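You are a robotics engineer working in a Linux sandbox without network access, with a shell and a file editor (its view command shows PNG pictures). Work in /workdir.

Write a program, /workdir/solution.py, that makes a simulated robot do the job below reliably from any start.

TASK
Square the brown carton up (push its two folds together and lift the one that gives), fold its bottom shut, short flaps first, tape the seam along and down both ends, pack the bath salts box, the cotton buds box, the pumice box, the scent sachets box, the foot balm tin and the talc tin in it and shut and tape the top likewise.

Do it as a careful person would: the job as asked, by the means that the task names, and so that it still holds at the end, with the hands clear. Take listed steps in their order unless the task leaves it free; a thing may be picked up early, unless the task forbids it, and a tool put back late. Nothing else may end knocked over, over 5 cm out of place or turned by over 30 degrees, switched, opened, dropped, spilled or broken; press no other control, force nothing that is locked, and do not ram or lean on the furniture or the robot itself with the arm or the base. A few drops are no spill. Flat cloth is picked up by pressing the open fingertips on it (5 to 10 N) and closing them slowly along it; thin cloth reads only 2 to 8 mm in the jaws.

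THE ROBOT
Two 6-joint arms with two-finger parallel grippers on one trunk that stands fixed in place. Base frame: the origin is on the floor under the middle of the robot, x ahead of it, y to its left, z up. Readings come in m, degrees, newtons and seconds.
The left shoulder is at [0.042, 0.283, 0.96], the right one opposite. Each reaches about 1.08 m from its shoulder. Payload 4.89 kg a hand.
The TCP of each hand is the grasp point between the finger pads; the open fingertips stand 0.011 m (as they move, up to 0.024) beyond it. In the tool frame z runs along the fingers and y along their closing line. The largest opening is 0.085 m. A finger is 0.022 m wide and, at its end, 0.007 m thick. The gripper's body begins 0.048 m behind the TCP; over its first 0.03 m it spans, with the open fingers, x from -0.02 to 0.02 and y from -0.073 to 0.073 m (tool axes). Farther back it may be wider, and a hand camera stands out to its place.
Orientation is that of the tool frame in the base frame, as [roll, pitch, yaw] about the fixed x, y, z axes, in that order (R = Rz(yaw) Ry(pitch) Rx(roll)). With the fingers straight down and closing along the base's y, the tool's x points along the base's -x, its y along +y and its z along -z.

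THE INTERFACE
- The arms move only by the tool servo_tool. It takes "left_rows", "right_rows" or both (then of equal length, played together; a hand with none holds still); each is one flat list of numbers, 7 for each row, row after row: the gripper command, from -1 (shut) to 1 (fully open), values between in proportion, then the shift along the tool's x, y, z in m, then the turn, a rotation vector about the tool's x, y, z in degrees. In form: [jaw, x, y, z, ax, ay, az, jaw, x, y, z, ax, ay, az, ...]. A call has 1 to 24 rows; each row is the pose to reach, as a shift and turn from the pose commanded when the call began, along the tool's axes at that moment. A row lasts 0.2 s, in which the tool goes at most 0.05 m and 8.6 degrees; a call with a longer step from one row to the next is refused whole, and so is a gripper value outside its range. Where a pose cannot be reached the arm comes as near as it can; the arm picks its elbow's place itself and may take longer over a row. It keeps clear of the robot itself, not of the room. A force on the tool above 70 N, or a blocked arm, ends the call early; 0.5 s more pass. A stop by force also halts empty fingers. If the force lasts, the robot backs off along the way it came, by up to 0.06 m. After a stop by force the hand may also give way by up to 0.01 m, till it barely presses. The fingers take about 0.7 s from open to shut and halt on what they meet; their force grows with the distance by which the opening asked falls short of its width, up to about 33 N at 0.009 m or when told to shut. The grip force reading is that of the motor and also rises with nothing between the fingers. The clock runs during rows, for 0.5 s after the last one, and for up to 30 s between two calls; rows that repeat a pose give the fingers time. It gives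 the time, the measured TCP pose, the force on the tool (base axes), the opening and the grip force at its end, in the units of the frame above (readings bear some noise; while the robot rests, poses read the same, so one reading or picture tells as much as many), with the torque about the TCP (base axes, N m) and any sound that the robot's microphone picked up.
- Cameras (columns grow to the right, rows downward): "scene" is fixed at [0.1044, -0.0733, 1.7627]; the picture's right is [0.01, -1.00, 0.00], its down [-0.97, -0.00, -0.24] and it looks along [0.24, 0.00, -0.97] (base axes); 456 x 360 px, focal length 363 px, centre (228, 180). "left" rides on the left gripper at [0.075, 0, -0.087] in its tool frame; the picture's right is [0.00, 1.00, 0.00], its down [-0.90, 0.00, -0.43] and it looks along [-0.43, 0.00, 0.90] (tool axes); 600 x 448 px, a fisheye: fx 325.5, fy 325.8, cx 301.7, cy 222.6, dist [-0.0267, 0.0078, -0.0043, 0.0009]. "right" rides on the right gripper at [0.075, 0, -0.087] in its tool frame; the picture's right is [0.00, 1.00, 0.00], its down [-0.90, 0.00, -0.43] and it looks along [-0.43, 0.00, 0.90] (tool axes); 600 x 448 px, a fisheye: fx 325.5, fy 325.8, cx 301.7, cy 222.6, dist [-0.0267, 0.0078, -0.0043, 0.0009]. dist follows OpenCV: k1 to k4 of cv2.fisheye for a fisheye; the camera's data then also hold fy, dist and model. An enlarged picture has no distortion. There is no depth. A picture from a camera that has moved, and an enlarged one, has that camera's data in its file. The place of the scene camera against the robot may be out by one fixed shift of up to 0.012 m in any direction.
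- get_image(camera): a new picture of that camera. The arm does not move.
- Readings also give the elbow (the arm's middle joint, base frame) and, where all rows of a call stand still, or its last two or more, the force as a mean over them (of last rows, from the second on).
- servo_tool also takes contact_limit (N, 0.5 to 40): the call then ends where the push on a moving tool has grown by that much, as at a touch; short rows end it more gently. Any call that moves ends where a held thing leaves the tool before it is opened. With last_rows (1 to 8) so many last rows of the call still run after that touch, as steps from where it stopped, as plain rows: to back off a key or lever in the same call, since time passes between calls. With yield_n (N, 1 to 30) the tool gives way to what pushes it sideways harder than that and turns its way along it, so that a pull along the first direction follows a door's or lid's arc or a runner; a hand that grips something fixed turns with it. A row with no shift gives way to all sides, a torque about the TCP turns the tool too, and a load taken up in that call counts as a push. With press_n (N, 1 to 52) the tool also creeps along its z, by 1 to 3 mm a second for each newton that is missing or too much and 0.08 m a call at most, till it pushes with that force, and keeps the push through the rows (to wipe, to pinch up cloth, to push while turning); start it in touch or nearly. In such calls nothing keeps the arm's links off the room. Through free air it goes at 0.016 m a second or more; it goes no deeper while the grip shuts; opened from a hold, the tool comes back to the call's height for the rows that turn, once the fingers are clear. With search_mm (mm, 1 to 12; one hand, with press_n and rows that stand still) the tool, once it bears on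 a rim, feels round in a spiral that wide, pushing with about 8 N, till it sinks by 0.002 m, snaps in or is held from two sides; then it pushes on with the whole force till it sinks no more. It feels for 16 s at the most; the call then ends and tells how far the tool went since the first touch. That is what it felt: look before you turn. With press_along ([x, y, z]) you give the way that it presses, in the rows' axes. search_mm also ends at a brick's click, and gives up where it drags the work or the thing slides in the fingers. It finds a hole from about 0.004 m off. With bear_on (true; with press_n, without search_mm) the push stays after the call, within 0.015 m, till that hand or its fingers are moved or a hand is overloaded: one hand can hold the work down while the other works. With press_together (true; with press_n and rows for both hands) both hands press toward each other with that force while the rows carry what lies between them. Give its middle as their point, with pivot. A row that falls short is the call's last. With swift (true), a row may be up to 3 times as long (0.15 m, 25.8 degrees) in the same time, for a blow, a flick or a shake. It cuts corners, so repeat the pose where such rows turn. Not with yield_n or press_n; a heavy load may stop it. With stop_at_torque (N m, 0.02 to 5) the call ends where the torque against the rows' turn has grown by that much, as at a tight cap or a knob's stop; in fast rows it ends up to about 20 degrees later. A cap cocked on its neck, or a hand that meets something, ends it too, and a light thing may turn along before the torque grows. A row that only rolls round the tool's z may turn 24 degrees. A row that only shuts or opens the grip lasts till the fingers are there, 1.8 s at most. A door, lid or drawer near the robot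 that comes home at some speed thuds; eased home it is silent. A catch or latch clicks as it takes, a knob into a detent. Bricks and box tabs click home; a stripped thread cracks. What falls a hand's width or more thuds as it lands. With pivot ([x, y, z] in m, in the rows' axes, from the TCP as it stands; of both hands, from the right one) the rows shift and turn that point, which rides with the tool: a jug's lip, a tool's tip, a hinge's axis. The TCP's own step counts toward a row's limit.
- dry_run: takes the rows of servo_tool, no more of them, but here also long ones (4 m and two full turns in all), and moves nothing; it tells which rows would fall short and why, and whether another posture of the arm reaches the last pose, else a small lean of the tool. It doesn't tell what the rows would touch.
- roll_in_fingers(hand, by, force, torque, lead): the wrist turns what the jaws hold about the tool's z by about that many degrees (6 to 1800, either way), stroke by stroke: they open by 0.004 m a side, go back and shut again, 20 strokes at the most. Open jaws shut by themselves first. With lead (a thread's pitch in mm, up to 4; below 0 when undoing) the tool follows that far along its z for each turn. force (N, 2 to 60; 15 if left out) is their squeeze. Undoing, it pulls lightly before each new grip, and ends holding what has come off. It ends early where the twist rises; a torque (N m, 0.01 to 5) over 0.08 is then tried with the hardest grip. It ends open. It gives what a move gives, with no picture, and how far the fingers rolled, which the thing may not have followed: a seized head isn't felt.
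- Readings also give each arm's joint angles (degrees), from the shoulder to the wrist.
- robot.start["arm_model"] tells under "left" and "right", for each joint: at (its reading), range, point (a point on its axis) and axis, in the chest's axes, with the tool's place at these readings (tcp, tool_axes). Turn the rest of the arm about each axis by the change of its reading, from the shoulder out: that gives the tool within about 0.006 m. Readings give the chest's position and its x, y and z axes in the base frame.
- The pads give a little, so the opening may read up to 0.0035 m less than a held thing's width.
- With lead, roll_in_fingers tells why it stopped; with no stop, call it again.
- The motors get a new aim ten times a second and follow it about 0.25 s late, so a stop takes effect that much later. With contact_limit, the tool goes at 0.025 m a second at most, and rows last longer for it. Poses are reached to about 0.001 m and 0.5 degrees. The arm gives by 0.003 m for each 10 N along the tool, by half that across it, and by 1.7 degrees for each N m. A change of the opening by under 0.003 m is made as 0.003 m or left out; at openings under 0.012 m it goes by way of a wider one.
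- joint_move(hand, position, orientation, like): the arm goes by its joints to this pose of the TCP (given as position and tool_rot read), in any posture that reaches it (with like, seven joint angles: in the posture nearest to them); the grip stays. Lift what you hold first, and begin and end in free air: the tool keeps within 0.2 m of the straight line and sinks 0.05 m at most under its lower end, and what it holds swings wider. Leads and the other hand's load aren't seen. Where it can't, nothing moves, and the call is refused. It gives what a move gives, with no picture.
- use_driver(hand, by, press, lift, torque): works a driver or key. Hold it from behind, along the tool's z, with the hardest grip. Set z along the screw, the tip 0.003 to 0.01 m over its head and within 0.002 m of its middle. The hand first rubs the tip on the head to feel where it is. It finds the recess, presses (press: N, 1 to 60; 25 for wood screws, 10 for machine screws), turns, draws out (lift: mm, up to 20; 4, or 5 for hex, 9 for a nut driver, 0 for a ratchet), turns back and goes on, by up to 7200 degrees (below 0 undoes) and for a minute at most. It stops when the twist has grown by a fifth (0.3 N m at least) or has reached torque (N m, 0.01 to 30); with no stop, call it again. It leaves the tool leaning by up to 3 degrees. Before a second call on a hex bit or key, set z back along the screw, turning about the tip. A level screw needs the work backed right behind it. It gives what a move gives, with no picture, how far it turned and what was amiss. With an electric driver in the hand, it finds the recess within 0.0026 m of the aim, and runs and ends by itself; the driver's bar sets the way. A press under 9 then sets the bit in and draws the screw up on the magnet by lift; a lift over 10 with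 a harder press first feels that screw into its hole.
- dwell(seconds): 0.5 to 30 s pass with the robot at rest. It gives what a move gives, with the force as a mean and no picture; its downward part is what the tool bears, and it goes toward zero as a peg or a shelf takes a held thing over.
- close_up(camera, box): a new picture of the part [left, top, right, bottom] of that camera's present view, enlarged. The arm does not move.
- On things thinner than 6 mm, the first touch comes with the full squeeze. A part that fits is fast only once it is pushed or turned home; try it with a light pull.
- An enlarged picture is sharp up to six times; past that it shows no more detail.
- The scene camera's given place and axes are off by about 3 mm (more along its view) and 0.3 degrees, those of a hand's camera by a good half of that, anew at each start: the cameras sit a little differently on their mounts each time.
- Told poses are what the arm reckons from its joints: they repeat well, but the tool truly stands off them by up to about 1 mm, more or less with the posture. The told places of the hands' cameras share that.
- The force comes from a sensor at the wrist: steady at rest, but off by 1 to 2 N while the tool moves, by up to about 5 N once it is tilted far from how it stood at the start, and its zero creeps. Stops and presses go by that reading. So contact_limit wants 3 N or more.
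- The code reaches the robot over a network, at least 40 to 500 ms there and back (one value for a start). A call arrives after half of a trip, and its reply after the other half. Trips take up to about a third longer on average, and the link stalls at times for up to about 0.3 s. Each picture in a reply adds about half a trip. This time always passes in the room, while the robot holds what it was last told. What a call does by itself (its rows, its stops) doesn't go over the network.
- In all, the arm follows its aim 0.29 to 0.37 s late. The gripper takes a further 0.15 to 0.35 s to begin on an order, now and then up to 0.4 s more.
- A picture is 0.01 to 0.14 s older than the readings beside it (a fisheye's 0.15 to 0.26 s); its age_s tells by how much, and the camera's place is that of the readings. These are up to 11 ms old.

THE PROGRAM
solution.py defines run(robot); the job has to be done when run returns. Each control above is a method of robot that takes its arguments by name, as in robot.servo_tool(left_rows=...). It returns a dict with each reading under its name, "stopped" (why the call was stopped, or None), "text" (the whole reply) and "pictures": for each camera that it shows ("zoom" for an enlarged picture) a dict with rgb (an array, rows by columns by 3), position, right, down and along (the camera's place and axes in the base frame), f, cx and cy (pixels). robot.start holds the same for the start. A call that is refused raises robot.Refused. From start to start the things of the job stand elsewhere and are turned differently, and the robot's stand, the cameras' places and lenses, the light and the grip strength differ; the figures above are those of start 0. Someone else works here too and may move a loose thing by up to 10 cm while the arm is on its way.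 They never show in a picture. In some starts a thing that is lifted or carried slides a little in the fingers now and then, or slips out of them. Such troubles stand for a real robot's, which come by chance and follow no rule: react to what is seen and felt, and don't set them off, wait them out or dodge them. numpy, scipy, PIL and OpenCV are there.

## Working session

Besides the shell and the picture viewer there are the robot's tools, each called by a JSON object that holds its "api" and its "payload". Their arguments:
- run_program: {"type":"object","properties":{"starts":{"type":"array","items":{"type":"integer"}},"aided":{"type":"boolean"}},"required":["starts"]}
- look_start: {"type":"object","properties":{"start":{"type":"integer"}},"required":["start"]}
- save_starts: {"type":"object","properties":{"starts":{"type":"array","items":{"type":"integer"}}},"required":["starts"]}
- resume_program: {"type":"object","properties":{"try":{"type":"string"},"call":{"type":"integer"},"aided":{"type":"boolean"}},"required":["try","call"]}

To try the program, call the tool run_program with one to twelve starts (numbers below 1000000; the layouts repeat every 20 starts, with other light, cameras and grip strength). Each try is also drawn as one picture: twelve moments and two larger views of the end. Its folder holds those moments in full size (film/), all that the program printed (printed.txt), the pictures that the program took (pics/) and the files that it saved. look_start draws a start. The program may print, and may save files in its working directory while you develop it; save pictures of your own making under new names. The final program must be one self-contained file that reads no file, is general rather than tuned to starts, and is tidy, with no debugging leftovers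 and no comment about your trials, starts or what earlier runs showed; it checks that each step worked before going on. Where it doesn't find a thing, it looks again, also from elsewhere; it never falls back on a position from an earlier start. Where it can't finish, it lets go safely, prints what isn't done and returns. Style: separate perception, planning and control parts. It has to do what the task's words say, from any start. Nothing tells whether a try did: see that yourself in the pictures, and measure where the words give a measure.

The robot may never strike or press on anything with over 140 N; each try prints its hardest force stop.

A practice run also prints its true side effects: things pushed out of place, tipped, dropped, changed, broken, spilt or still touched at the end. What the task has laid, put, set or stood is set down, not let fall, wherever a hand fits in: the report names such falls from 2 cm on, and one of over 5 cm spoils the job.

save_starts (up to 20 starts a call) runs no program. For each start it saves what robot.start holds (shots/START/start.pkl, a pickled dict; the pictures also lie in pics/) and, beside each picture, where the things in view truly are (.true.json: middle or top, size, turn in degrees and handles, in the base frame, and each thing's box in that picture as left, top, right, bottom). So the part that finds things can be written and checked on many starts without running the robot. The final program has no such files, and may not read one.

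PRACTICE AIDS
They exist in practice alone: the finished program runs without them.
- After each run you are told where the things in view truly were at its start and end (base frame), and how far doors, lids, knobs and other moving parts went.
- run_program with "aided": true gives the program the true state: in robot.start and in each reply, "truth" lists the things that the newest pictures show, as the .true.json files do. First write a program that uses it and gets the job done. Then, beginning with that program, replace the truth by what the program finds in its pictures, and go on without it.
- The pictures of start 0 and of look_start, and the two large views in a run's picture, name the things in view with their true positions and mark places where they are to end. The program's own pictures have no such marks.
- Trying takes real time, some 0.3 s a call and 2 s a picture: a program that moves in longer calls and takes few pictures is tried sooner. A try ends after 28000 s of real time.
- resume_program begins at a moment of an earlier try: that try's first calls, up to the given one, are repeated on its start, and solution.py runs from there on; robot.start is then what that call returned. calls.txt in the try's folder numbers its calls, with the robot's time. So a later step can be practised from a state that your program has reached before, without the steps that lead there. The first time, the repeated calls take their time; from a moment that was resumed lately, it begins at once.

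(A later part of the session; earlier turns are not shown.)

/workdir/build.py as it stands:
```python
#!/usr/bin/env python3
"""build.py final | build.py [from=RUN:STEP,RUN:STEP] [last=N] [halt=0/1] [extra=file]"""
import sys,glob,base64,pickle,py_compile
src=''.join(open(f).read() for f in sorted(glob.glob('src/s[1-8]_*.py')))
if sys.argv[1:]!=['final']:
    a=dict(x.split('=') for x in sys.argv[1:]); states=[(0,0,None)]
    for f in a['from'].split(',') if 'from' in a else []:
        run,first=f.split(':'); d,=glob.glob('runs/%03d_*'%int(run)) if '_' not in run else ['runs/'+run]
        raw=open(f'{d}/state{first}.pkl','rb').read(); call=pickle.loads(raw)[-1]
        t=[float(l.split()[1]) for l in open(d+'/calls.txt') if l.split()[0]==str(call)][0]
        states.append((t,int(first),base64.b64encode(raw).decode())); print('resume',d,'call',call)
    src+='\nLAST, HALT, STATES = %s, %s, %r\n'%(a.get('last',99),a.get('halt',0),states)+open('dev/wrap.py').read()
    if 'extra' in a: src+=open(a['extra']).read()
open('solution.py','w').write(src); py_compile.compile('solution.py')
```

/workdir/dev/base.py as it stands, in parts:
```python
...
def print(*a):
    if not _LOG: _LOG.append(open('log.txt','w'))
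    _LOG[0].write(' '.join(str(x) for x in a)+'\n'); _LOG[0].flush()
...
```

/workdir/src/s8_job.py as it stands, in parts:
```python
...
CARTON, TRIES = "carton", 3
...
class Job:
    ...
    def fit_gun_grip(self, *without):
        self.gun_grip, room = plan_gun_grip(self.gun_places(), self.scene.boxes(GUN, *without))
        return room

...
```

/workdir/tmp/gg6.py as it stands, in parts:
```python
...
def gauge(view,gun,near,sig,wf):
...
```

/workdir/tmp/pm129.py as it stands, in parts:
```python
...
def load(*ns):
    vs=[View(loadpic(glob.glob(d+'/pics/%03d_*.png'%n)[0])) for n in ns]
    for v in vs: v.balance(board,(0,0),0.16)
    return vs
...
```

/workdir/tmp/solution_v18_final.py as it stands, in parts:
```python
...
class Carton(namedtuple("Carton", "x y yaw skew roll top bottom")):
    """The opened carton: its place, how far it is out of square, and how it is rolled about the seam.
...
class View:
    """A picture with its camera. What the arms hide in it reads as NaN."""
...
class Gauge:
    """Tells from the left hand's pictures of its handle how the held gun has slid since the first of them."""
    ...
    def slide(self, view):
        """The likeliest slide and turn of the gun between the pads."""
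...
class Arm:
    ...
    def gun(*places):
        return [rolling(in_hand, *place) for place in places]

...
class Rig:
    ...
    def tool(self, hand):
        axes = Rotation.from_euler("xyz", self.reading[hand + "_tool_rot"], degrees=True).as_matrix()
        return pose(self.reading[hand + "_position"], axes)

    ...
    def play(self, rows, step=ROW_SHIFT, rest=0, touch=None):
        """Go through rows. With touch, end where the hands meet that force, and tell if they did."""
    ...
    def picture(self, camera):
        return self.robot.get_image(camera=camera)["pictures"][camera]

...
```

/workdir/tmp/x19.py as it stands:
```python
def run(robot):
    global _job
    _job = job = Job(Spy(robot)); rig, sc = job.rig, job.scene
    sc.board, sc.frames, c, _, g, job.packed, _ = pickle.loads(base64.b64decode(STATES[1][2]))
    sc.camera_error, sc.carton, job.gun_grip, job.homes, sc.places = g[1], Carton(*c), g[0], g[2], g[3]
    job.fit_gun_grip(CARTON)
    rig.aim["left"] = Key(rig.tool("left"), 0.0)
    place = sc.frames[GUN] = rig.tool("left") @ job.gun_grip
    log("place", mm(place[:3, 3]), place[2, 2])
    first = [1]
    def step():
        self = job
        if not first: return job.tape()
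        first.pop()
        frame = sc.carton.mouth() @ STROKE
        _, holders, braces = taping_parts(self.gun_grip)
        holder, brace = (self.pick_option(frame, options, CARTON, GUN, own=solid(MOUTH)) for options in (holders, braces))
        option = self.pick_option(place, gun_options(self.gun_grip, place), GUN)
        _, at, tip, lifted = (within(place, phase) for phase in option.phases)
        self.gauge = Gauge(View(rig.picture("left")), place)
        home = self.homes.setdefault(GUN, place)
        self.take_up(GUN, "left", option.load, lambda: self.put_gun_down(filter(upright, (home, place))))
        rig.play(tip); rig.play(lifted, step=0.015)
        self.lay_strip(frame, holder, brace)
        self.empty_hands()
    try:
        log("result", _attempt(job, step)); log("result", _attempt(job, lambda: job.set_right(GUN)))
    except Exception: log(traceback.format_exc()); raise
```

```bash
cd /workdir && grep -v "find_carton\|near sup\|search sup\|ROLLER" runs/082_start132/log.txt | head -70 | cut -c1-190
```

```text
0 0 place [407.7 522.7 776.9] 0.9999984769132877
0 0 SETBACK <run_path>.Setback: the arms have no room ['step', '<genexpr>', 'pick_option']
1 311 get_clear/get_clear/back_off l z877 e0.4 F[ 0.9  1.2 -4.7] T[-2.4  4.  -0.1] o22.1 g31
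25 361 REVIEW moved by [-1.1 -1.4] foot balm tin [ 260.2 -204.7] 0.7 err [ 0.2 -0.7] -78.3
28 367 step/tape/take_gun l z807 e0.9 F[0.8 0.7 0.2] T[-1.2  1.1  0.1] o55.2 g0
29 370 step/tape/take_gun l z777 e0.6 F[1. 1. 0.] T[-1.5  1.4  0. ] o55.2 g0
30 372 step/tape/take_gun/grip l z777 e0.6 F[ 0.5  0.1 -0.1] T[-0.9  0.5 -0.5] o22.1 g31
31 372 gauge du 0.0 dw 0.0 true du -0.5 dw -1.4
32 376 step/tape/take_gun l z832 e0.8 F[ 1.   0.6 -5.2] T[-2.9  3.6 -1.2] o22.1 g32
33 378 step/tape/take_gun l z902 e0.1 F[ 1.   0.3 -5.6] T[-3.1  3.6 -1. ] o22.1 g32
34 378 gauge du -0.3 dw 1.3 true du -1.2 dw -4.6
40 408   route ok crossing ['left'] [-0.1 -0.   0.3  0.9  0.1 -0.6 -0.  -0.1 -0.   0.2 -0.2 -0. ]
41 408 gauge du -2.6 dw 1.0 true du -5.0 dw 4.7
45 413 step/tape/lay_strip/hold_down r z946 e3.1 F[-1.2  0.   9.5] T[ 0.8 -1.9 -1.6] o84.0 g3
46 417 step/tape/lay_strip/hold_down bear z940 F[-1.3 -3.2 24.7] T[-0.6 -2.2 -1.9]
47 419 step/tape/lay_strip/land/go l z978 e0.6 F[ 1.6 -0.1 -3.6] T[-0.7  1.6 -0.8] o22.1 g32
48 421 step/tape/lay_strip/land/go l z978 e0.6 F[ 1.9  0.4 -3.5] T[-0.6  1.7 -1.7] o22.1 g32
49 423 step/tape/lay_strip/press/go l z982 e1.9 F[-0.3 -3.7 -3.8] T[-4.7  3.  -1.4] o22.1 g32
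50 424 step/tape/lay_strip/press/go l z990 e1.7 F[-0.3 -2.8 -4.3] T[-4.8  3.7 -1.3] o22.1 g32
51 426 step/tape/lay_strip/press/go l z991 e2.1 F[-1.4 -4.6 -3.3] T[-5.6  4.8 -1.2] o22.1 g32
52 428 step/tape/lay_strip/press/go l z1014 e1.5 F[-0.1 -4.  -4.9] T[-6.2  3.7 -1.7] o22.1 g32
53 431 step/tape/lay_strip/press/go l z1036 e1.8 F[-0.2 -3.2 -4.5] T[-5.3  3.7 -1.7] o22.1 g31
54 432 step/tape/lay_strip/press/go l z1037 e2.2 F[-1.2 -5.  -3.2] T[-5.8  5.5 -1.1] o22.1 g32
55 437 step/tape/lay_strip/go l z1092 e0.9 F[ 1.4  0.  -3.8] T[-0.2  1.  -0.7] o22.1 g32
56 439 step/tape/lay_strip/land/go l z1092 e0.6 F[ 1.7 -0.4 -3.3] T[ 0.1  1.6 -0.5] o22.1 g32
57 441 step/tape/lay_strip/land/go l z1095 e0.7 F[ 1.8  0.6 -4.1] T[-0.3  0.7 -1.8] o22.1 g31
58 443 step/tape/lay_strip/press/go l z1083 e0.5 F[ 1.7  0.2 -0.6] T[ 2.8 -0.3 -0.9] o22.1 g32
59 444 step/tape/lay_strip/press/go l z1081 e1.4 F[ 0.9 -0.6  3.4] T[ 5.4 -1.8 -0.5] o22.1 g32
60 447 step/tape/lay_strip/press/go l z1081 e1.1 F[ 1.2 -0.9  4. ] T[ 5.6 -1.7 -0.9] o22.1 g32
61 449 step/tape/lay_strip/press/go l z1081 e1.1 F[ 1.4 -1.3  3.1] T[ 5.1 -2.9 -0.6] o22.1 g32
62 451 step/tape/lay_strip/back_off r z990 e9.7 F[-0.1 -0.8  0.5] T[ 1.1 -0.3 -0.3] o85.0 g0
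64 456 step/tape/lay_strip/hold_down r z953 e0.3 F[-1.3 -0.1  2.1] T[ 0.  -1.6 -0.2] o13.2 g0
65 459 step/tape/lay_strip/hold_down bear z952 F[-4.1 -2.1 24.7] T[-0.6  0.  -0.1]
66 461 step/tape/lay_strip/press/go l z1080 e0.7 F[ 2.1 -0.2  2.4] T[ 5.5 -3.5 -1.2] o22.1 g32
67 464 step/tape/lay_strip/press/go l z1084 e1.0 F[ 1.7 -0.6  1.4] T[ 3.9 -1.  -0.9] o22.1 g32
68 466 step/tape/lay_strip/press/go l z1088 e0.4 F[ 1.7 -1.   0.5] T[ 3.1 -0.7 -0.2] o22.1 g32
69 468 step/tape/lay_strip/press/go l z1087 e0.8 F[ 1.6 -0.9  3.2] T[ 5.5 -2.6 -0.2] o22.1 g32
70 471 step/tape/lay_strip/press/go l z1090 e1.1 F[ 0.8 -1.3  4. ] T[ 5.1 -2.8 -0.1] o22.1 g32
71 473 step/tape/lay_strip/press/go l z1093 e0.5 F[ 1.  -1.4  3.8] T[ 4.8 -2.5  0. ] o22.1 g32
72 476 step/tape/lay_strip/press/go l z1097 e0.9 F[ 0.8 -0.6  3.6] T[ 4.6 -1.5 -0.4] o22.1 g32
73 478 step/tape/lay_strip/press/go l z1100 e0.6 F[ 0.9 -1.2  4.3] T[ 4.6 -1.5 -0.1] o22.1 g32
74 481 step/tape/lay_strip/press/go l z1101 e0.6 F[ 0.7 -1.4  3.6] T[ 3.8 -1.8  0.3] o22.1 g32
76 495 step/tape/lay_strip/go l z1004 e1.7 F[ 1.5 -0.1 -2.7] T[ 3.5  0.9 -0.8] o22.1 g32
77 497 step/tape/lay_strip/land/go l z1005 e1.3 F[ 1.8 -0.1 -2.9] T[ 3.3  0.7 -0.9] o22.1 g32
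78 498 step/tape/lay_strip/land/go l z1005 e1.5 F[ 1.8 -0.4 -3.4] T[ 2.9  0.  -0.6] o22.1 g32
79 500 step/tape/lay_strip/press/go l z1009 e2.3 F[ 4.6  4.5 -3.1] T[ 6.7 -2.4 -1.5] o22.1 g32
80 502 step/tape/lay_strip/press/go l z988 e2.1 F[ 4.1  4.2 -2.6] T[ 7.  -1.8 -0.7] o22.1 g32
81 505 step/tape/lay_strip/press/go l z968 e1.8 F[ 4.3  3.8 -1.9] T[ 7.  -0.9 -0.4] o22.1 g31
82 510   MSG heard: snap
82 510 step/tape/lay_strip/go l z1120 e0.8 F[ 1.9 -0.4 -3.6] T[ 2.4  0.2 -0.6] o22.1 g32
83 513 step/tape/lay_strip/back_off r z993 e9.3 F[-1.7 -0.6 -0.3] T[ 0.6 -1.8 -0.6] o17.3 g0
84 513 gauge du -0.5 dw -0.8 true du -0.7 dw -1.5
87 524   route ok crossing ['left'] [-0.3 -0.2  0.1 -0.   0.3  0.2  0.1  0.2 -0.5 -0.3  0.1 -0.2]
88 526 step/tape/empty_hands/put_gun_down l z836 e0.6 F[ 1.5  0.4 -4.3] T[-1.5  4.1 -1.5] o22.1 g32
89 530 step/tape/empty_hands/put_gun_down l z782 e1.2 F[ 1.1  0.5 -2.4] T[-2.1  1.4  0.2] o22.1 g31
90 532   MSG stopped in row 4 (left hand): the force on the tool changed by as much as was asked; the commanded pose now lies on the row's line, as far along as the tool got
90 532 step/tape/empty_hands/put_gun_down/put_down l z778 e0.0 F[ 1.8  0.2 -3.6] T[-1.6  4.   0.2] o22.1 g32
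91 534 empty_hands/put_gun_down/put_down/let_go/grip l z778 e0.1 F[ 1.4  0.4 -0.3] T[-0.7  2.   0. ] o55.7 g0
92 535 step/tape/empty_hands/put_gun_down/put_down l z848 e0.6 F[ 0.6  0.1 -0.7] T[-0.2  1.   0.1] o55.7 g0
98 544 tape_seen [1.0, 1.0, 1.0] (0.0s)
98 544 result None
102 552 result None
```

```bash
cd /workdir && python3 - <<'EOF'
import pickle
v=pickle.load(open('runs/081_start132/v0113.pkl','rb'))
c=tuple(tuple(map(float,x)) if hasattr(x,'__len__') else (x if isinstance(x,int) else float(x)) for x in v['carton']); print(c)
s=open('tmp/x19.py').read().replace("    job.fit_gun_grip(CARTON)\n","    job.fit_gun_grip(CARTON); sc.carton = Carton(*%r)\n"%(c,))
open('tmp/x19b.py','w').write(s)
EOF
./build.py from=081_start132:5 extra=tmp/x19b.py
```

```text
(0.43848810841619945, 0.11847612242763148, -120.48481824919867, 0, -180, (0.0, 0.0), (85.0, 48.0))
resume runs/081_start132 call 87
```

{"api": "resume_program", "payload": {"try": "077_start132", "call": 113, "aided": true}}

```text
start 132: the program ran to its end; ended at 478 s after 66 calls; force stops 0; side effects: none; picture: runs/083_start132/film.png
truly, at the start (base frame, m): brown carton middle [0.395, 0.26, 0.75], turned -90.0 degrees; bath salts box middle [0.492, -0.158, 0.766], turned 6.0 degrees; brown carton inside top [0.35, 0.26, 0.826], turned -90.0 degrees; cotton buds box middle [0.542, -0.045, 0.764], turned 117.0 degrees; pumice box middle [0.41, -0.175, 0.762], turned -90.0 degrees; scent sachets box middle [0.431, -0.065, 0.763], turned -176.0 degrees; foot balm tin middle [0.26, -0.204, 0.763], turned -101.0 degrees; talc tin middle [0.266, -0.063, 0.767], turned 35.0 degrees; brown carton left top flap middle [0.48, 0.295, 0.756], turned to 0.0 degrees (shut 90.0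, open 0.0); carton leaflet middle [0.736, 0.058, 0.873], turned -88.0 degrees; red tape gun middle [0.407, 0.522, 0.777], turned -2.0 degrees; brown carton front top flap middle [0.484, 0.26, 0.75], turned to 0.0 degrees (shut 90.0, open 0.0); brown carton right top flap middle [0.48, 0.075, 0.752], turned to -0.0 degrees (shut 90.0, open 0.0); brown carton back top flap middle [0.484, 0.11, 0.759], turned to 0.0 degrees (shut 90.0, open 0.0); brown carton right wall middle [0.395, 0.075, 0.752], turned to 2.0 degrees (shut 90.0, open 0.0); brown carton left wall middle [0.395, 0.295, 0.756], turned to 2.0 degrees (shut 90.0, open 0.0)
truly, at the end (base frame, m): brown carton middle [0.37, 0.155, 0.874], turned -120.0 degrees; bath salts box middle [0.492, -0.158, 0.766], turned 6.0 degrees; brown carton inside top [0.436, 0.116, 0.919], turned -120.0 degrees; cotton buds box middle [0.542, -0.045, 0.764], turned 117.0 degrees; pumice box middle [0.41, -0.175, 0.762], turned -90.0 degrees; scent sachets box middle [0.431, -0.065, 0.763], turned -176.0 degrees; foot balm tin middle [0.26, -0.204, 0.763], turned -101.0 degrees; talc tin middle [0.266, -0.063, 0.767], turned 35.0 degrees; brown carton left wall middle [0.493, 0.213, 0.874], turned to 90.5 degrees (shut 90.0, open 0.0); brown carton left bottom flap middle [0.474, 0.18, 0.921], turned to 90.0 degrees (shut 90.0, open 0.0); red tape gun middle [0.409, 0.524, 0.777], turned -2.0 degrees; brown carton left top flap middle [0.493, 0.213, 0.79], turned to 0.0 degrees (shut 90.0, open 0.0); brown carton front bottom flap middle [0.403, 0.135, 0.925], turned to 90.2 degrees (shut 90.0, open 0.0); brown carton back bottom flap middle [0.471, 0.098, 0.925], turned to 90.3 degrees (shut 90.0, open 0.0); packing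 board middle [0.405, 0.195, 0.744], turned -90.0 degrees; brown carton front top flap middle [0.37, 0.154, 0.786], turned to 0.4 degrees (shut 90.0, open 0.0)
truly, parts that move: brown carton left top flap turns from 90 (shut) to 0 (open) degrees: 0 at the start, 0 to 0 on the way, 0 at the end; brown carton front top flap turns from 90 (shut) to 0 (open) degrees: 0 at the start, 0 to 1.2 on the way, 0.4 at the end; brown carton right top flap turns from 90 (shut) to 0 (open) degrees: -0 at the start, -0 to -0 on the way, -0 at the end; brown carton back top flap turns from 90 (shut) to 0 (open) degrees: 0 at the start, 0 to 0.6 on the way, 0.6 at the end; brown carton right wall turns from 90 (shut) to 0 (open) degrees: 2 at the start, 2 to 90.5 on the way, 90.5 at the end; brown carton left wall turns from 90 (shut) to 0 (open) degrees: 2 at the start, 2 to 90.5 on the way, 90.5 at the end; brown carton left bottom flap turns from 90 (shut) to 0 (open) degrees: 86.9 at the start, 86.9 to 90 on the way, 90 at the end; brown carton front bottom flap turns from 90 (shut) to 0 (open) degrees: 49.9 at the start, 49.9 to 90.3 on the way, 90.2 at the end
```

```bash
cd /workdir && grep -v "find_carton\|near sup\|search sup\|ROLLER\|lay_strip/" runs/083_start132/log.txt | head -50 | cut -c1-190
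```

```text
0 0 place [407.7 522.7 776.9] 0.9999984769132877
2 312 step l z832 e0.4 F[ 0.8  0.8 -4. ] T[-2.9  2.6 -0.9] o22.1 g32
3 314 step l z901 e0.7 F[ 1.   0.9 -5.8] T[-3.2  4.2 -1.1] o22.1 g32
4 314 gauge du -0.7 dw 0.5 true du 0.2 dw -6.6
6 331   route ok crossing ['left'] [ 0.2  0.2  0.2  0.6 -0.2 -0.4  0.1  0.   0.1  0.   0.1  0. ]
7 331 gauge du -1.1 dw -1.4 true du -1.4 dw -5.1
51 443   MSG heard: snap
53 445 gauge du -1.0 dw -1.6 true du -0.7 dw -1.9
56 457   route ok crossing ['left'] [ 0.1  0.1 -0.1  0.1  0.1  0.2 -0.1  0.  -0.2 -0.3 -0.1 -0.2]
57 458 step/empty_hands/put_gun_down l z836 e0.3 F[ 0.9  0.5 -5. ] T[-2.   4.  -0.7] o22.1 g32
58 462 step/empty_hands/put_gun_down l z782 e0.9 F[ 0.1  0.5 -1.3] T[-2.   0.1  0.1] o22.1 g32
59 464   MSG stopped in row 5 (left hand): the force on the tool changed by as much as was asked; the commanded pose now lies on the row's line, as far along as the tool got
59 464 step/empty_hands/put_gun_down/put_down l z779 e0.0 F[ 1.5  0.9 -1.7] T[-0.9  1.9  0.2] o22.1 g32
60 467 empty_hands/put_gun_down/put_down/let_go/grip l z779 e0.3 F[1.1 0.9 0.5] T[-1.3  1.5  0.1] o54.7 g0
61 468 step/empty_hands/put_gun_down/put_down l z849 e0.9 F[ 1.3  0.6 -0.5] T[-0.8  2.   0. ] o54.7 g0
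61 468 result None
66 477 result None
```

```bash
cd /workdir && ls runs/077_start132/pics | sed -n 60,110p | grep png | tr '\n' ' '; ls runs/083_start132/pics | grep png | head -4; cat runs/080_start132/calls.txt | sed -n 112,120p; sed -n 112,119p runs/083_start132/calls.txt; grep -n "GUN_" src/s2_things.py src/s5_moves.py | head -30; python3 - <<'EOF'
from PIL import Image
ims=[Image.open('/workdir/runs/080_start132/pics/%d_left.png'%n) for n in (143,145,147,153,158,160)]
w,h=ims[0].size
m=Image.new('RGB',(3*w,2*h))
for i,im in enumerate(ims): m.paste(im,((i%3)*w,(i//3)*h))
m.save('/workdir/tmp/m.png')
EOF
```

```text
093_scene.png 094_left.png 095_right.png 109_left.png 110_right.png 113_left.png 116_left.png 121_scene.png 122_left.png 123_right.png 132_left.png 133_right.png 135_left.png 139_left.png 146_left.png 147_left.png 152_left.png 153_right.png 157_left.png 158_right.png 160_left.png 161_right.png 164_left.png 165_right.png 169_left.png 170_right.png 143_left.png
144_left.png
147_left.png
151_left.png
112 307.5 s servo_tool
113 307.6 s get_image
114 307.9 s get_image
115 312.0 s servo_tool
116 312.2 s get_image
117 314.1 s servo_tool
118 314.3 s get_image
119 316.4 s servo_tool
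120 320.6 s servo_tool
112 307.5 s servo_tool
113 307.6 s get_image
114 308.2 s get_image
115 312.4 s servo_tool
116 314.2 s servo_tool
117 314.6 s get_image
118 325.9 s servo_tool
119 331.0 s servo_tool
src/s2_things.py:23:GUN_LEVEL = 0.029       # of that frame over the board
src/s2_things.py:24:GUN_GRIP = np.array([-0.042, -0.0165, 0.0])
src/s2_things.py:25:GUN_ROLL, ROLL_RADIUS = np.array([0.036, 0.011, 0.0]), 0.052
src/s2_things.py:26:GUN_HUB = GUN_ROLL + 0.026 * Z                 # the red top of the roll
src/s2_things.py:27:GUN_RIM = np.array([0.036, 0.0645, -0.025])     # the roll's lower edge, on the side away from the roller
src/s2_things.py:28:GUN_ROLLER, ROLLER_RADIUS = np.array([0.1412, -0.0497, 0.0]), 0.012
src/s2_things.py:29:HANDLE, HANDLE_HALF = np.array([-0.0895, GUN_GRIP[1], 0.0]), np.array([0.063, 0.0105, 0.017])
src/s2_things.py:123:GUN_RED_FACES = np.concatenate([HANDLE_FACES, prism(GUN_HUB, (0.037, 0.037), 0.0, 14)])
src/s2_things.py:124:GUN_BLOCKS = [prism(np.array([x, y, -GUN_LEVEL]), half, 2 * GUN_LEVEL) for x, y, *half in
src/s2_things.py:136:    return placed(x, y, ground(board, x, y) + ROLL_RADIUS, yaw) @ turned(Y, pitch) @ turned(X, -90) @ pose(-GUN_ROLL)
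src/s2_things.py:148:         GUN: Rigid(GUN_RED_FACES, RED, GUN_BLOCKS, [pose(GUN_LEVEL * Z)]),
src/s5_moves.py:205:STROKE_BEND, GUN_TIP = -1, 65
src/s5_moves.py:210:GUN_BALLS = np.array([(x, GUN_GRIP[1], 0, 0.017) for x in np.linspace(-0.14, -0.04, 5)]
src/s5_moves.py:211:                     + [(*(GUN_ROLL + 0.028 * (X * cos(a) + Y * sin(a))), 0.032) for a in range(0, 360, 60)]
src/s5_moves.py:229:    return np.linalg.inv(fingertips(GUN_GRIP - finger_length(0) * back, back, side, 0).tool)
src/s5_moves.py:235:    return [Box(middle, np.array([0.085, 0.072, 0.13])) for middle in [frame @ pose(GUN_GRIP + (-0.03, 0, 0.1))] + over]
src/s5_moves.py:244:        tipped = placed(*(GUN_GRIP - share * back * X), share * yaw) @ turned(X, -share * GUN_TIP) @ pose(-GUN_GRIP)
src/s5_moves.py:245:        height += max(0.0, -GUN_LEVEL - apply(tipped, [GUN_RIM])[0, 2])
src/s5_moves.py:255:    return [Option([[row(0.055, 0.07)], [row(0.055)], *end], {"left": bend}, None, carried(in_hand, GUN_BALLS))
src/s5_moves.py:266:    gun = pose(X * along + Z * height, gun_axes(slope)) @ pose(-GUN_ROLLER)
src/s5_moves.py:272:    lever = gun_axes(slope) @ unit(GUN_ROLLER - GUN_GRIP)
src/s5_moves.py:295:    load = carried(in_hand, GUN_BALLS)
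src/s5_moves.py:369:        point, opening = CREASE + 2 * CARD * Z if name == FLAT else GUN_HUB, 0.051
src/s5_moves.py:389:        roll, *handle = apply(frame, [GUN_ROLL, HANDLE + 0.025 * X, HANDLE - 0.02 * X])
src/s5_moves.py:390:        places = [(roll + 0.015 * Z, 2 * GUN_LEVEL, 0.012)]
src/s5_moves.py:398:        if name != GUN or ball_gap(carried(wide.tool, hand_balls(wide.opening)), carried(frame, GUN_BALLS)) > 0:
```

View /workdir/tmp/m.png

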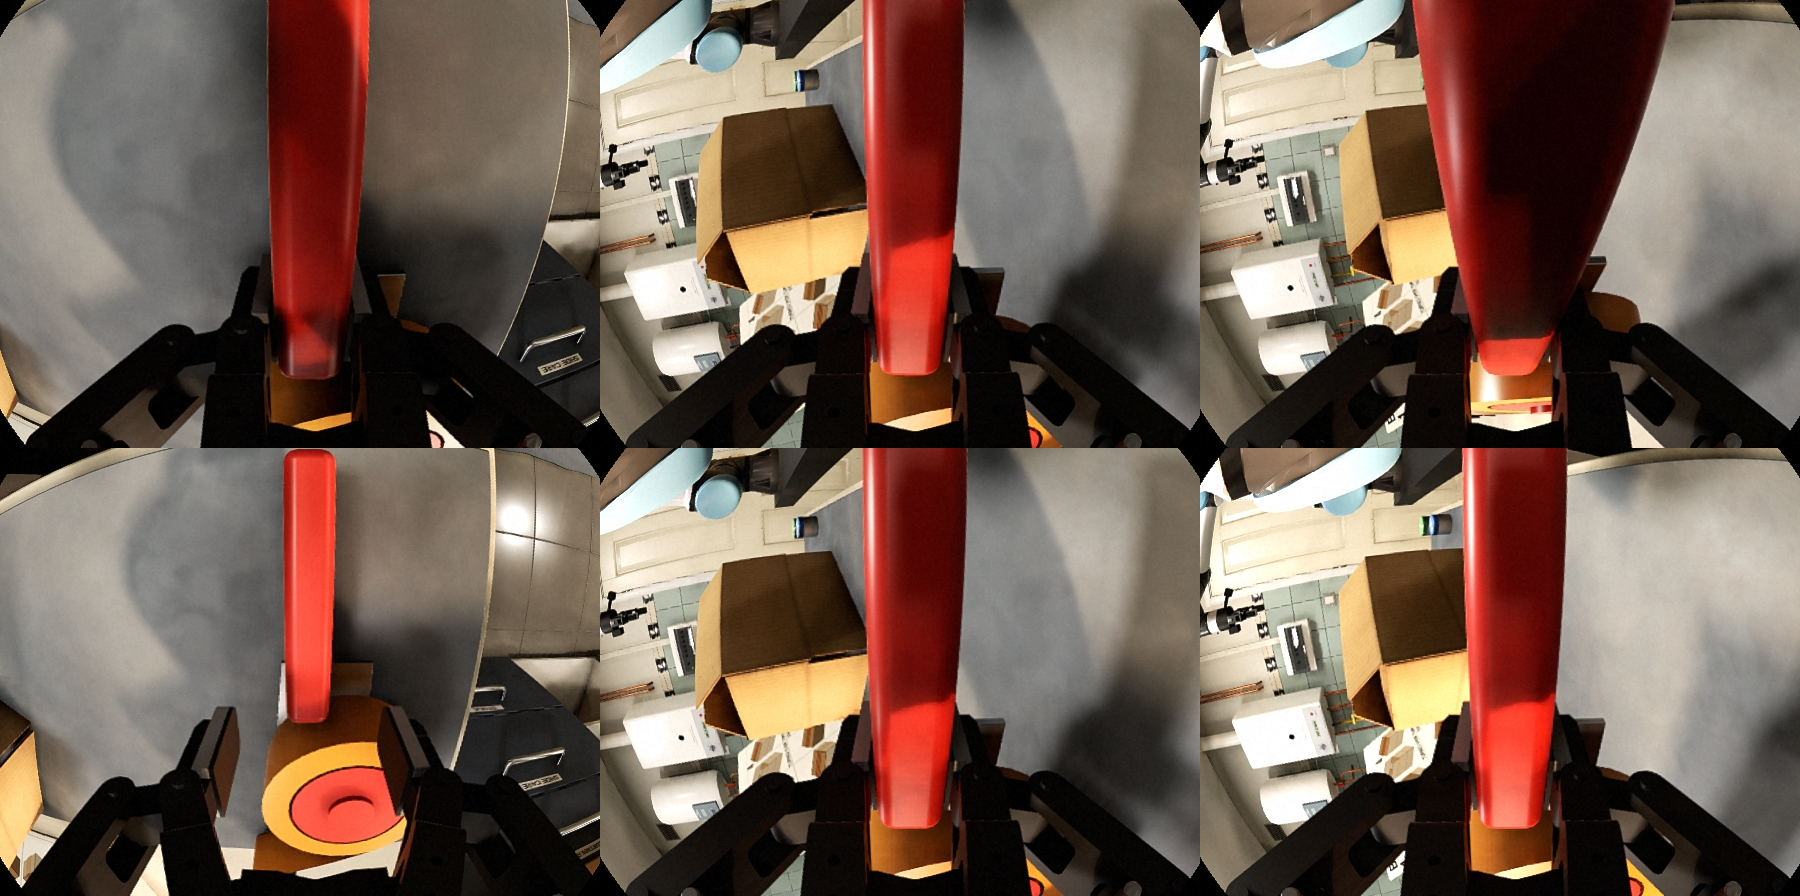

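```bash
cd /workdir && ls runs/083_start132/*.pkl | head -3; cat > tmp/mk19.py <<'EOF'
import pickle, glob, numpy as np
ns={}
exec(''.join(open(f).read() for f in sorted(glob.glob('src/s[1-8]_*.py'))),ns)
v=pickle.load(open('runs/083_start132/v0001.pkl','rb'))
place=v['frames'][ns['GUN']]
g=ns['Gauge'](ns['View'](v['picture']),place)
s=open('tmp/x19b.py').read()
s=s.replace('rig.tool("left") @ job.gun_grip','np.array(%r)'%place.tolist())
s=s.replace('self.gauge = Gauge(View(rig.picture("left")), place)','self.gauge = Gauge.__new__(Gauge); self.gauge.gun = np.array(%r); self.gauge.first = np.array(%r)'%(g.gun.tolist(),g.first.tolist()))
s=s.replace("        rig.play(tip); rig.play(lifted, step=0.015)\n","")
open('tmp/x19c.py','w').write(s)
EOF
python3 tmp/mk19.py && ./build.py from=081_start132:5 extra=tmp/x19c.py
```

```text
runs/083_start132/v0001.pkl
runs/083_start132/v0004.pkl
runs/083_start132/v0007.pkl
resume runs/081_start132 call 87
```

{"api": "resume_program", "payload": {"try": "080_start132", "call": 117, "aided": true}}

```text
start 132: the program ran to its end; ended at 478 s after 62 calls; force stops 0; side effects: none; picture: runs/084_start132/film.png
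truly, at the start (base frame, m): brown carton middle [0.395, 0.26, 0.75], turned -90.0 degrees; bath salts box middle [0.492, -0.158, 0.766], turned 6.0 degrees; brown carton inside top [0.35, 0.26, 0.826], turned -90.0 degrees; cotton buds box middle [0.542, -0.045, 0.764], turned 117.0 degrees; pumice box middle [0.41, -0.175, 0.762], turned -90.0 degrees; scent sachets box middle [0.431, -0.065, 0.763], turned -176.0 degrees; foot balm tin middle [0.26, -0.204, 0.763], turned -101.0 degrees; talc tin middle [0.266, -0.063, 0.767], turned 35.0 degrees; brown carton left top flap middle [0.48, 0.295, 0.756], turned to 0.0 degrees (shut 90.0, open 0.0); carton leaflet middle [0.736, 0.058, 0.873], turned -88.0 degrees; red tape gun middle [0.407, 0.522, 0.777], turned -2.0 degrees; brown carton front top flap middle [0.484, 0.26, 0.75], turned to 0.0 degrees (shut 90.0, open 0.0); brown carton right top flap middle [0.48, 0.075, 0.752], turned to -0.0 degrees (shut 90.0, open 0.0); brown carton back top flap middle [0.484, 0.11, 0.759], turned to 0.0 degrees (shut 90.0, open 0.0); brown carton right wall middle [0.395, 0.075, 0.752], turned to 2.0 degrees (shut 90.0, open 0.0); brown carton left wall middle [0.395, 0.295, 0.756], turned to 2.0 degrees (shut 90.0, open 0.0)
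truly, at the end (base frame, m): brown carton middle [0.37, 0.155, 0.874], turned -120.0 degrees; bath salts box middle [0.492, -0.158, 0.766], turned 6.0 degrees; brown carton inside top [0.436, 0.116, 0.919], turned -120.0 degrees; cotton buds box middle [0.542, -0.045, 0.764], turned 117.0 degrees; pumice box middle [0.41, -0.175, 0.762], turned -90.0 degrees; scent sachets box middle [0.431, -0.065, 0.763], turned -176.0 degrees; foot balm tin middle [0.26, -0.204, 0.763], turned -101.0 degrees; talc tin middle [0.266, -0.063, 0.767], turned 35.0 degrees; brown carton left wall middle [0.493, 0.214, 0.874], turned to 90.6 degrees (shut 90.0, open 0.0); brown carton left bottom flap middle [0.474, 0.18, 0.921], turned to 89.9 degrees (shut 90.0, open 0.0); red tape gun middle [0.412, 0.523, 0.777], turned -2.0 degrees; brown carton left top flap middle [0.493, 0.214, 0.79], turned to 0.0 degrees (shut 90.0, open 0.0); brown carton front bottom flap middle [0.403, 0.136, 0.925], turned to 90.2 degrees (shut 90.0, open 0.0); brown carton back bottom flap middle [0.471, 0.098, 0.925], turned to 90.3 degrees (shut 90.0, open 0.0); packing board middle [0.405, 0.195, 0.744], turned -90.0 degrees; brown carton front top flap middle [0.37, 0.155, 0.786], turned to 0.1 degrees (shut 90.0, open 0.0)
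truly, parts that move: brown carton left top flap turns from 90 (shut) to 0 (open) degrees: 0 at the start, 0 to 0 on the way, 0 at the end; brown carton front top flap turns from 90 (shut) to 0 (open) degrees: 0 at the start, 0 to 1.2 on the way, 0.1 at the end; brown carton right top flap turns from 90 (shut) to 0 (open) degrees: -0 at the start, -0 to -0 on the way, -0 at the end; brown carton back top flap turns from 90 (shut) to 0 (open) degrees: 0 at the start, 0 to 0.8 on the way, 0.8 at the end; brown carton right wall turns from 90 (shut) to 0 (open) degrees: 2 at the start, 2 to 90.6 on the way, 90.6 at the end; brown carton left wall turns from 90 (shut) to 0 (open) degrees: 2 at the start, 2 to 90.6 on the way, 90.6 at the end; brown carton left bottom flap turns from 90 (shut) to 0 (open) degrees: 86.9 at the start, 86.9 to 90 on the way, 89.9 at the end; brown carton front bottom flap turns from 90 (shut) to 0 (open) degrees: 49.9 at the start, 49.9 to 90.3 on the way, 90.2 at the end
```

```bash
cd /workdir && grep -v "find_carton\|near sup\|search sup\|ROLLER\|lay_strip/" runs/084_start132/log.txt | head -50 | cut -c1-190
```

```text
0 0 place [407.7 522.7 776.9] 0.9999984769132877
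1 0 gauge du -0.8 dw -0.0 true du -0.9 dw -5.9
3 331   route ok crossing ['left'] [ 0.1 -0.2  0.5  1.   0.2 -0.5 -0.   0.2 -0.2 -0.3 -0.   0.1]
4 331 gauge du 0.2 dw -0.0 true du 2.6 dw -14.9
46 440   MSG heard: snap
48 443 gauge du 0.4 dw 0.4 true du 3.4 dw -8.3
49 447   MSG left hand out of reach, approached as far as the arm can: row 6 (row 6: the arm can't take that pose from this posture; short by 0.005 m and 3.0 degrees)
49 447   joints [ -40.    -9.5  124.5   27.4   -0.3   13.9   20.1   30.1   64.6   70.2   77.7 -144.1]
49 447   route OFF crossing ['left'] [  22.3  -22.8    2.   -45.7  -67.1   92.4   50.1   45.1  -15.4    5.2  -12.3 -114.1]
52 457   route ok crossing ['left'] [-0.1  0.1 -0.1 -0.2  0.1  0.3 -0.3  0.   0.2  0.  -0.2 -0.3]
53 459 step/empty_hands/put_gun_down l z835 e0.8 F[ 0.9  0.8 -5. ] T[-2.2  4.1 -0.7] o22.1 g32
54 463 step/empty_hands/put_gun_down l z781 e2.1 F[ 0.   0.3 -1.4] T[-2.5 -0.4 -0.6] o22.1 g32
55 465   MSG stopped in row 4 (left hand): the force on the tool changed by as much as was asked; the commanded pose now lies on the row's line, as far along as the tool got
55 465 step/empty_hands/put_gun_down/put_down l z778 e0.0 F[ 1.   0.6 -2.2] T[-0.9  1.6  0.7] o22.1 g32
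56 467 empty_hands/put_gun_down/put_down/let_go/grip l z778 e0.2 F[0.8 0.7 0.3] T[-1.1  1.3  0.1] o55.7 g0
57 469 step/empty_hands/put_gun_down/put_down l z848 e0.6 F[0.9 0.5 0. ] T[-0.7  1.5  0. ] o55.7 g0
57 469 result None
62 478 result None
```

```bash
cd /workdir && cat > tmp/g19.py <<'EOF'
import pickle, glob, json, numpy as np
from PIL import Image
ns={}
exec(''.join(open(f).read() for f in sorted(glob.glob('src/s[1-8]_*.py'))),ns)
v=pickle.load(open('runs/083_start132/v0001.pkl','rb'))
place=v['frames'][ns['GUN']]
g=ns['Gauge'](ns['View'](v['picture']),place)
for f in ['080_start132/pics/145','080_start132/pics/147','077_start132/pics/116','077_start132/pics/122','077_start132/pics/132','077_start132/pics/135','077_start132/pics/139','077_start132/pics/146','077_start132/pics/147']:
    p=dict(v['picture']); p['rgb']=np.array(Image.open('runs/%s_left.png'%f).convert('RGB'))
    s=g.slide(ns['View'](p)); print(f, ns['apart'](np.eye(4),s), np.round((ns['apply'](s,[ns['GUN_GRIP']])-ns['GUN_GRIP'])*1e3,1))
EOF
python3 tmp/g19.py; grep -n "def travel" -A40 src/s7_rig.py; grep -n "def follow" -A30 src/s7_rig.py
```

```text
080_start132/pics/145 (np.float64(0.0011622404837013402), np.float64(0.006718809778847126)) [[-0.5  0.  -1. ]]
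080_start132/pics/147 (np.float64(0.001511996259113709), np.float64(0.7721234953572844)) [[ 0.2  0.  -0.9]]
077_start132/pics/116 (np.float64(0.059), np.float64(0.0)) [[59.  0.  0.]]
077_start132/pics/122 (np.float64(0.045), np.float64(0.0)) [[45.  0.  0.]]
077_start132/pics/132 (np.float64(0.049), np.float64(0.0)) [[49.  0.  0.]]
077_start132/pics/135 (np.float64(0.005469759889494404), np.float64(10.248661444662924)) [[ 0.7  0.  -2. ]]
077_start132/pics/139 (np.float64(7.154442581276986e-05), np.float64(9.926536736454101e-06)) [[-0.   0.  -0.1]]
077_start132/pics/146 (np.float64(0.005419756284000304), np.float64(10.157494720511323)) [[0.1 0.  2. ]]
077_start132/pics/147 (np.float64(0.0032752905205211233), np.float64(6.072665412913532)) [[-0.7  0.   1.3]]
109:    def travel(self, goals, boxes, openings=None, board=None):
110-        """Go through free air to joint angles; a hand that holds something keeps its grip."""
111-        openings = {hand: key.opening if self.loads[hand] is not None else (openings or {}).get(hand, key.opening)
112-                    for hand, key in self.aim.items()}
113-        widths = {hand: max(openings[hand], self.opening(hand)) for hand in HANDS}
114-        for _ in range(5):
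115-            start = np.array([self.joints(hand) for hand in HANDS])
116-            goal = np.array([goals.get(hand, self.joints(hand)) for hand in HANDS])
117-            path = Router(start, goal, widths, self.loads, self.on_edge, boxes, board).route()
118-            if self.follow(path, {hand: openings[hand] for hand in goals}):
119-                return self.settle(*goals)
120-        raise Setback("the arms do not follow their route")
121-
122-    def follow(self, path, openings):
123-        """Run along a path of postures; tell whether the joints kept to it."""
124-        tools = {hand: forward(hand, path[:, HANDS.index(hand)])[0] for hand in openings}
125-        marks = [0]
126-        for index in range(1, len(path)):
127-            beyond = min(index + 1, len(path) - 1)
128-            lengths = [np.divide(apart(way[marks[-1]], way[beyond]), (ROW_SHIFT, ROW_TURN)).max()
129-                       for way in tools.values()]
130-            if index == beyond or max(lengths + [span(path[marks[-1]], path[beyond]).max() / 0.08]) > 1:
131-                marks.append(index)
132-        # A wrist may miss its way through the straight posture, so a call ends soon after that.
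133-        crossed = 3 + np.flatnonzero(np.diff(np.sign(path[marks, :, 4]), axis=0).any(-1))
134-        for part in (leg[first:first + ROWS_A_CALL - 4] for leg in np.split(marks[1:], crossed)
135-                     for first in range(0, len(leg), ROWS_A_CALL - 4)):
136-            rows = [{hand: Key(tools[hand][index], openings[hand]) for hand in tools} for index in part]
137-            try:
138-                self.play(rows, step=1.2 * ROW_SHIFT, rest=2 * (part[-1] == marks[-1]))
139-            except OutOfReach:
140-                return False
141-            if span(path[part[-1]], [self.joints(hand) for hand in HANDS]).max() > 0.09:
142-                return False
143-        return True
144-
145-    def picture(self, camera):
146-        return self.robot.get_image(camera=camera)["pictures"][camera]
147-
148-    def view(self, camera):
149-        return View(self.picture(camera), np.concatenate([self.arm(hand).balls[0] for hand in HANDS]))
122:    def follow(self, path, openings):
123-        """Run along a path of postures; tell whether the joints kept to it."""
124-        tools = {hand: forward(hand, path[:, HANDS.index(hand)])[0] for hand in openings}
125-        marks = [0]
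126-        for index in range(1, len(path)):
127-            beyond = min(index + 1, len(path) - 1)
128-            lengths = [np.divide(apart(way[marks[-1]], way[beyond]), (ROW_SHIFT, ROW_TURN)).max()
129-                       for way in tools.values()]
130-            if index == beyond or max(lengths + [span(path[marks[-1]], path[beyond]).max() / 0.08]) > 1:
131-                marks.append(index)
132-        # A wrist may miss its way through the straight posture, so a call ends soon after that.
133-        crossed = 3 + np.flatnonzero(np.diff(np.sign(path[marks, :, 4]), axis=0).any(-1))
134-        for part in (leg[first:first + ROWS_A_CALL - 4] for leg in np.split(marks[1:], crossed)
135-                     for first in range(0, len(leg), ROWS_A_CALL - 4)):
136-            rows = [{hand: Key(tools[hand][index], openings[hand]) for hand in tools} for index in part]
137-            try:
138-                self.play(rows, step=1.2 * ROW_SHIFT, rest=2 * (part[-1] == marks[-1]))
139-            except OutOfReach:
140-                return False
141-            if span(path[part[-1]], [self.joints(hand) for hand in HANDS]).max() > 0.09:
142-                return False
143-        return True
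144-
145-    def picture(self, camera):
146-        return self.robot.get_image(camera=camera)["pictures"][camera]
147-
148-    def view(self, camera):
149-        return View(self.picture(camera), np.concatenate([self.arm(hand).balls[0] for hand in HANDS]))
150-
151-
152-class Roller:
```

```bash
cd /workdir && python3 - <<'EOF'
from PIL import Image
import glob
fs=sorted(glob.glob('runs/077_start132/pics/*_left.png'))
print([f.split('/')[-1][:3] for f in fs])
fs=[f for f in fs if 135<=int(f.split('/')[-1][:3])<=175][:12]
ims=[Image.open(f).resize((450,336)) for f in fs]
w,h=ims[0].size
m=Image.new('RGB',(4*w,3*h))
for i,im in enumerate(ims): m.paste(im,((i%4)*w,(i//4)*h))
m.save('/workdir/tmp/m.png'); print(fs)
EOF
grep -n "class View" -A62 src/s3_see.py; grep -n "^RED\|RED =" -B2 -A4 src/s2_things.py
```

```text
['000', '007', '012', '016', '021', '025', '028', '041', '058', '065', '075', '082', '089', '094', '109', '113', '116', '122', '132', '135', '139', '146', '147', '152', '157', '160', '164', '169', '179', '184', '200', '203', '212', '215', '223', '226', '248', '258', '276', '280', '283', '293', '296', '298', '301', '306', '315', '318', '322', '329', '331', '381', '392', '395', '398', '400', '406', '417', '423', '432', '442', '460', '478', '489', '496', '518', '528', '536', '540', '547', '551', '555', '557', '559', '563', '566', '568', '570', '573', '578', '580', '595', '606', '613', '616', '624', '628', '631', '633', '635', '638', '645', '652', '656', '664', '668', '671', '673', '675', '679', '682', '684', '686', '689', '693', '695', '697', '701', '704', '712', '716', '719', '721', '723', '727', '730', '732', '734', '737', '743', '745', '747', '750', '753', '761', '765', '768', '770', '772', '776', '779', '782', '784', '787', '790', '793']
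['runs/077_start132/pics/135_left.png', 'runs/077_start132/pics/139_left.png', 'runs/077_start132/pics/146_left.png', 'runs/077_start132/pics/147_left.png', 'runs/077_start132/pics/152_left.png', 'runs/077_start132/pics/157_left.png', 'runs/077_start132/pics/160_left.png', 'runs/077_start132/pics/164_left.png', 'runs/077_start132/pics/169_left.png']
12:class View:
13-    """A picture with its camera. What the arms hide in it reads as NaN."""
14-
15-    def __init__(self, picture, balls=np.zeros((0, 4))):
16-        self.origin = np.array(picture["position"], float)
17-        axes = np.column_stack([picture[axis] for axis in ("right", "down", "along")])
18-        self.axes = Rotation.from_matrix(axes).as_matrix()
19-        self.focal = np.array([picture["f"], picture.get("fy", picture["f"])])
20-        self.centre = np.array([picture["cx"], picture["cy"]]) - 0.5
21-        self.warp = picture["dist"] if picture.get("model") == "fisheye" else None
22-        self.rgb = cv2.GaussianBlur(np.float32(picture["rgb"]), (0, 0), 0.7)
23-        self.tint, self.grey, self.cache = np.zeros(2, np.float32), 130.0, {}
24-        hidden = np.uint8(self.rgb.max(-1) < 12) | self.cover(self.rims(balls))
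25-        self.rgb[cv2.dilate(hidden, np.ones((5, 5), np.uint8)) > 0] = np.nan
26-
27-    def project(self, points):
28-        local = (points - self.origin) @ self.axes
29-        if self.warp is None:
30-            return self.centre + self.focal * local[..., :2] / np.maximum(local[..., 2:], 0.01)
31-        aside = np.linalg.norm(local[..., :2], axis=-1, keepdims=True) + 1e-9
32-        angle = np.minimum(np.arctan2(aside, local[..., 2:]), 1.9)
33-        angle = angle * (1 + sum(k * angle ** (2 * power + 2) for power, k in enumerate(self.warp)))
34-        return self.centre + self.focal * angle * local[..., :2] / aside
35-
36-    def rims(self, balls):
37-        """The outlines of those balls that lie before the camera, as rings of directions."""
38-        away = balls[:, :3] - self.origin
39-        distance = np.linalg.norm(away, axis=-1)
40-        before = (distance > balls[:, 3] + 0.01) & (away @ self.axes[:, 2] > 0.1 * distance)
41-        ahead, spread = unit(away[before])[:, None], (balls[:, 3] / distance)[before, None, None]
42-        first, angles = unit(np.cross(ahead, (0.3, 0.9, 0.1))), np.arange(0, 360, 30)[:, None]
43-        ring = first * cos(angles) + np.cross(ahead, first) * sin(angles)
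44-        return self.origin + ahead * np.sqrt(1 - spread ** 2) + ring * spread
45-
46-    def cover(self, polygons):
47-        mask = np.zeros(self.rgb.shape[:2], np.uint8)
48-        for polygon in np.int32(np.clip(self.project(polygons), -3000, 3000) * 16):
49-            cv2.fillPoly(mask, [polygon], 1, shift=4)
50-        return mask
51-
52-    def without(self, faces, sparing=None):
53-        """A copy that leaves out the parts of the picture that show some known faces, but not those of one colour."""
54-        view = copy(self)
55-        hidden = cv2.dilate(self.cover(outline(faces).reshape(len(faces), -1, 3)), np.ones((7, 7), np.uint8))
56-        if sparing:
57-            hidden &= 1 - cv2.dilate(np.uint8(self.likeness(sparing) > 0.8), np.ones((21, 21), np.uint8))
58-        view.rgb, view.cache = np.where(hidden[..., None], np.float32(np.nan), self.rgb), {}
59-        return view
60-
61-    def balance(self, board, cast, leeway):
62-        """Take the grey board as the measure of the light's strength and colour, which is near to some cast."""
63-        colours = self.colours(apply(board, grid(BOARD_HALF - 0.01, 0.015))).reshape(-1, 3)
64-        colours = colours[np.linalg.norm(np.nan_to_num(chroma(colours) - cast, nan=1), axis=-1) < leeway]
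65-        self.tint, self.cache = np.float32(cast), {}
66-        if len(colours) > 30:
67-            self.tint, self.grey = np.median(chroma(colours), 0), np.median(colours)
68-
69-    def colours(self, points):
70-        return sample(self.rgb, self.project(points))
71-
72-    def likeness(self, colour):
73-        """An image of how much each pixel is of a colour, from 0 to 1; gloss may turn it white."""
74-        if colour not in self.cache:
7-Colour = namedtuple("Colour", "hue depth glossy strict", defaults=(True, 1.5))
8-BROWN, DARK = Colour(36, 0.19, False, 1.0), Colour(None, 0, False)
9:RED, ORANGE = Colour(0, 0.3, False, 2.0), Colour(28, 0.3, False, 2.0)
10-
11-# The packing board. Its frame has x away from the robot.
12-TABLE_Z, BOARD_Z = 0.740, 0.748
13-BOARD_HALF = np.array([0.17, 0.43])
```

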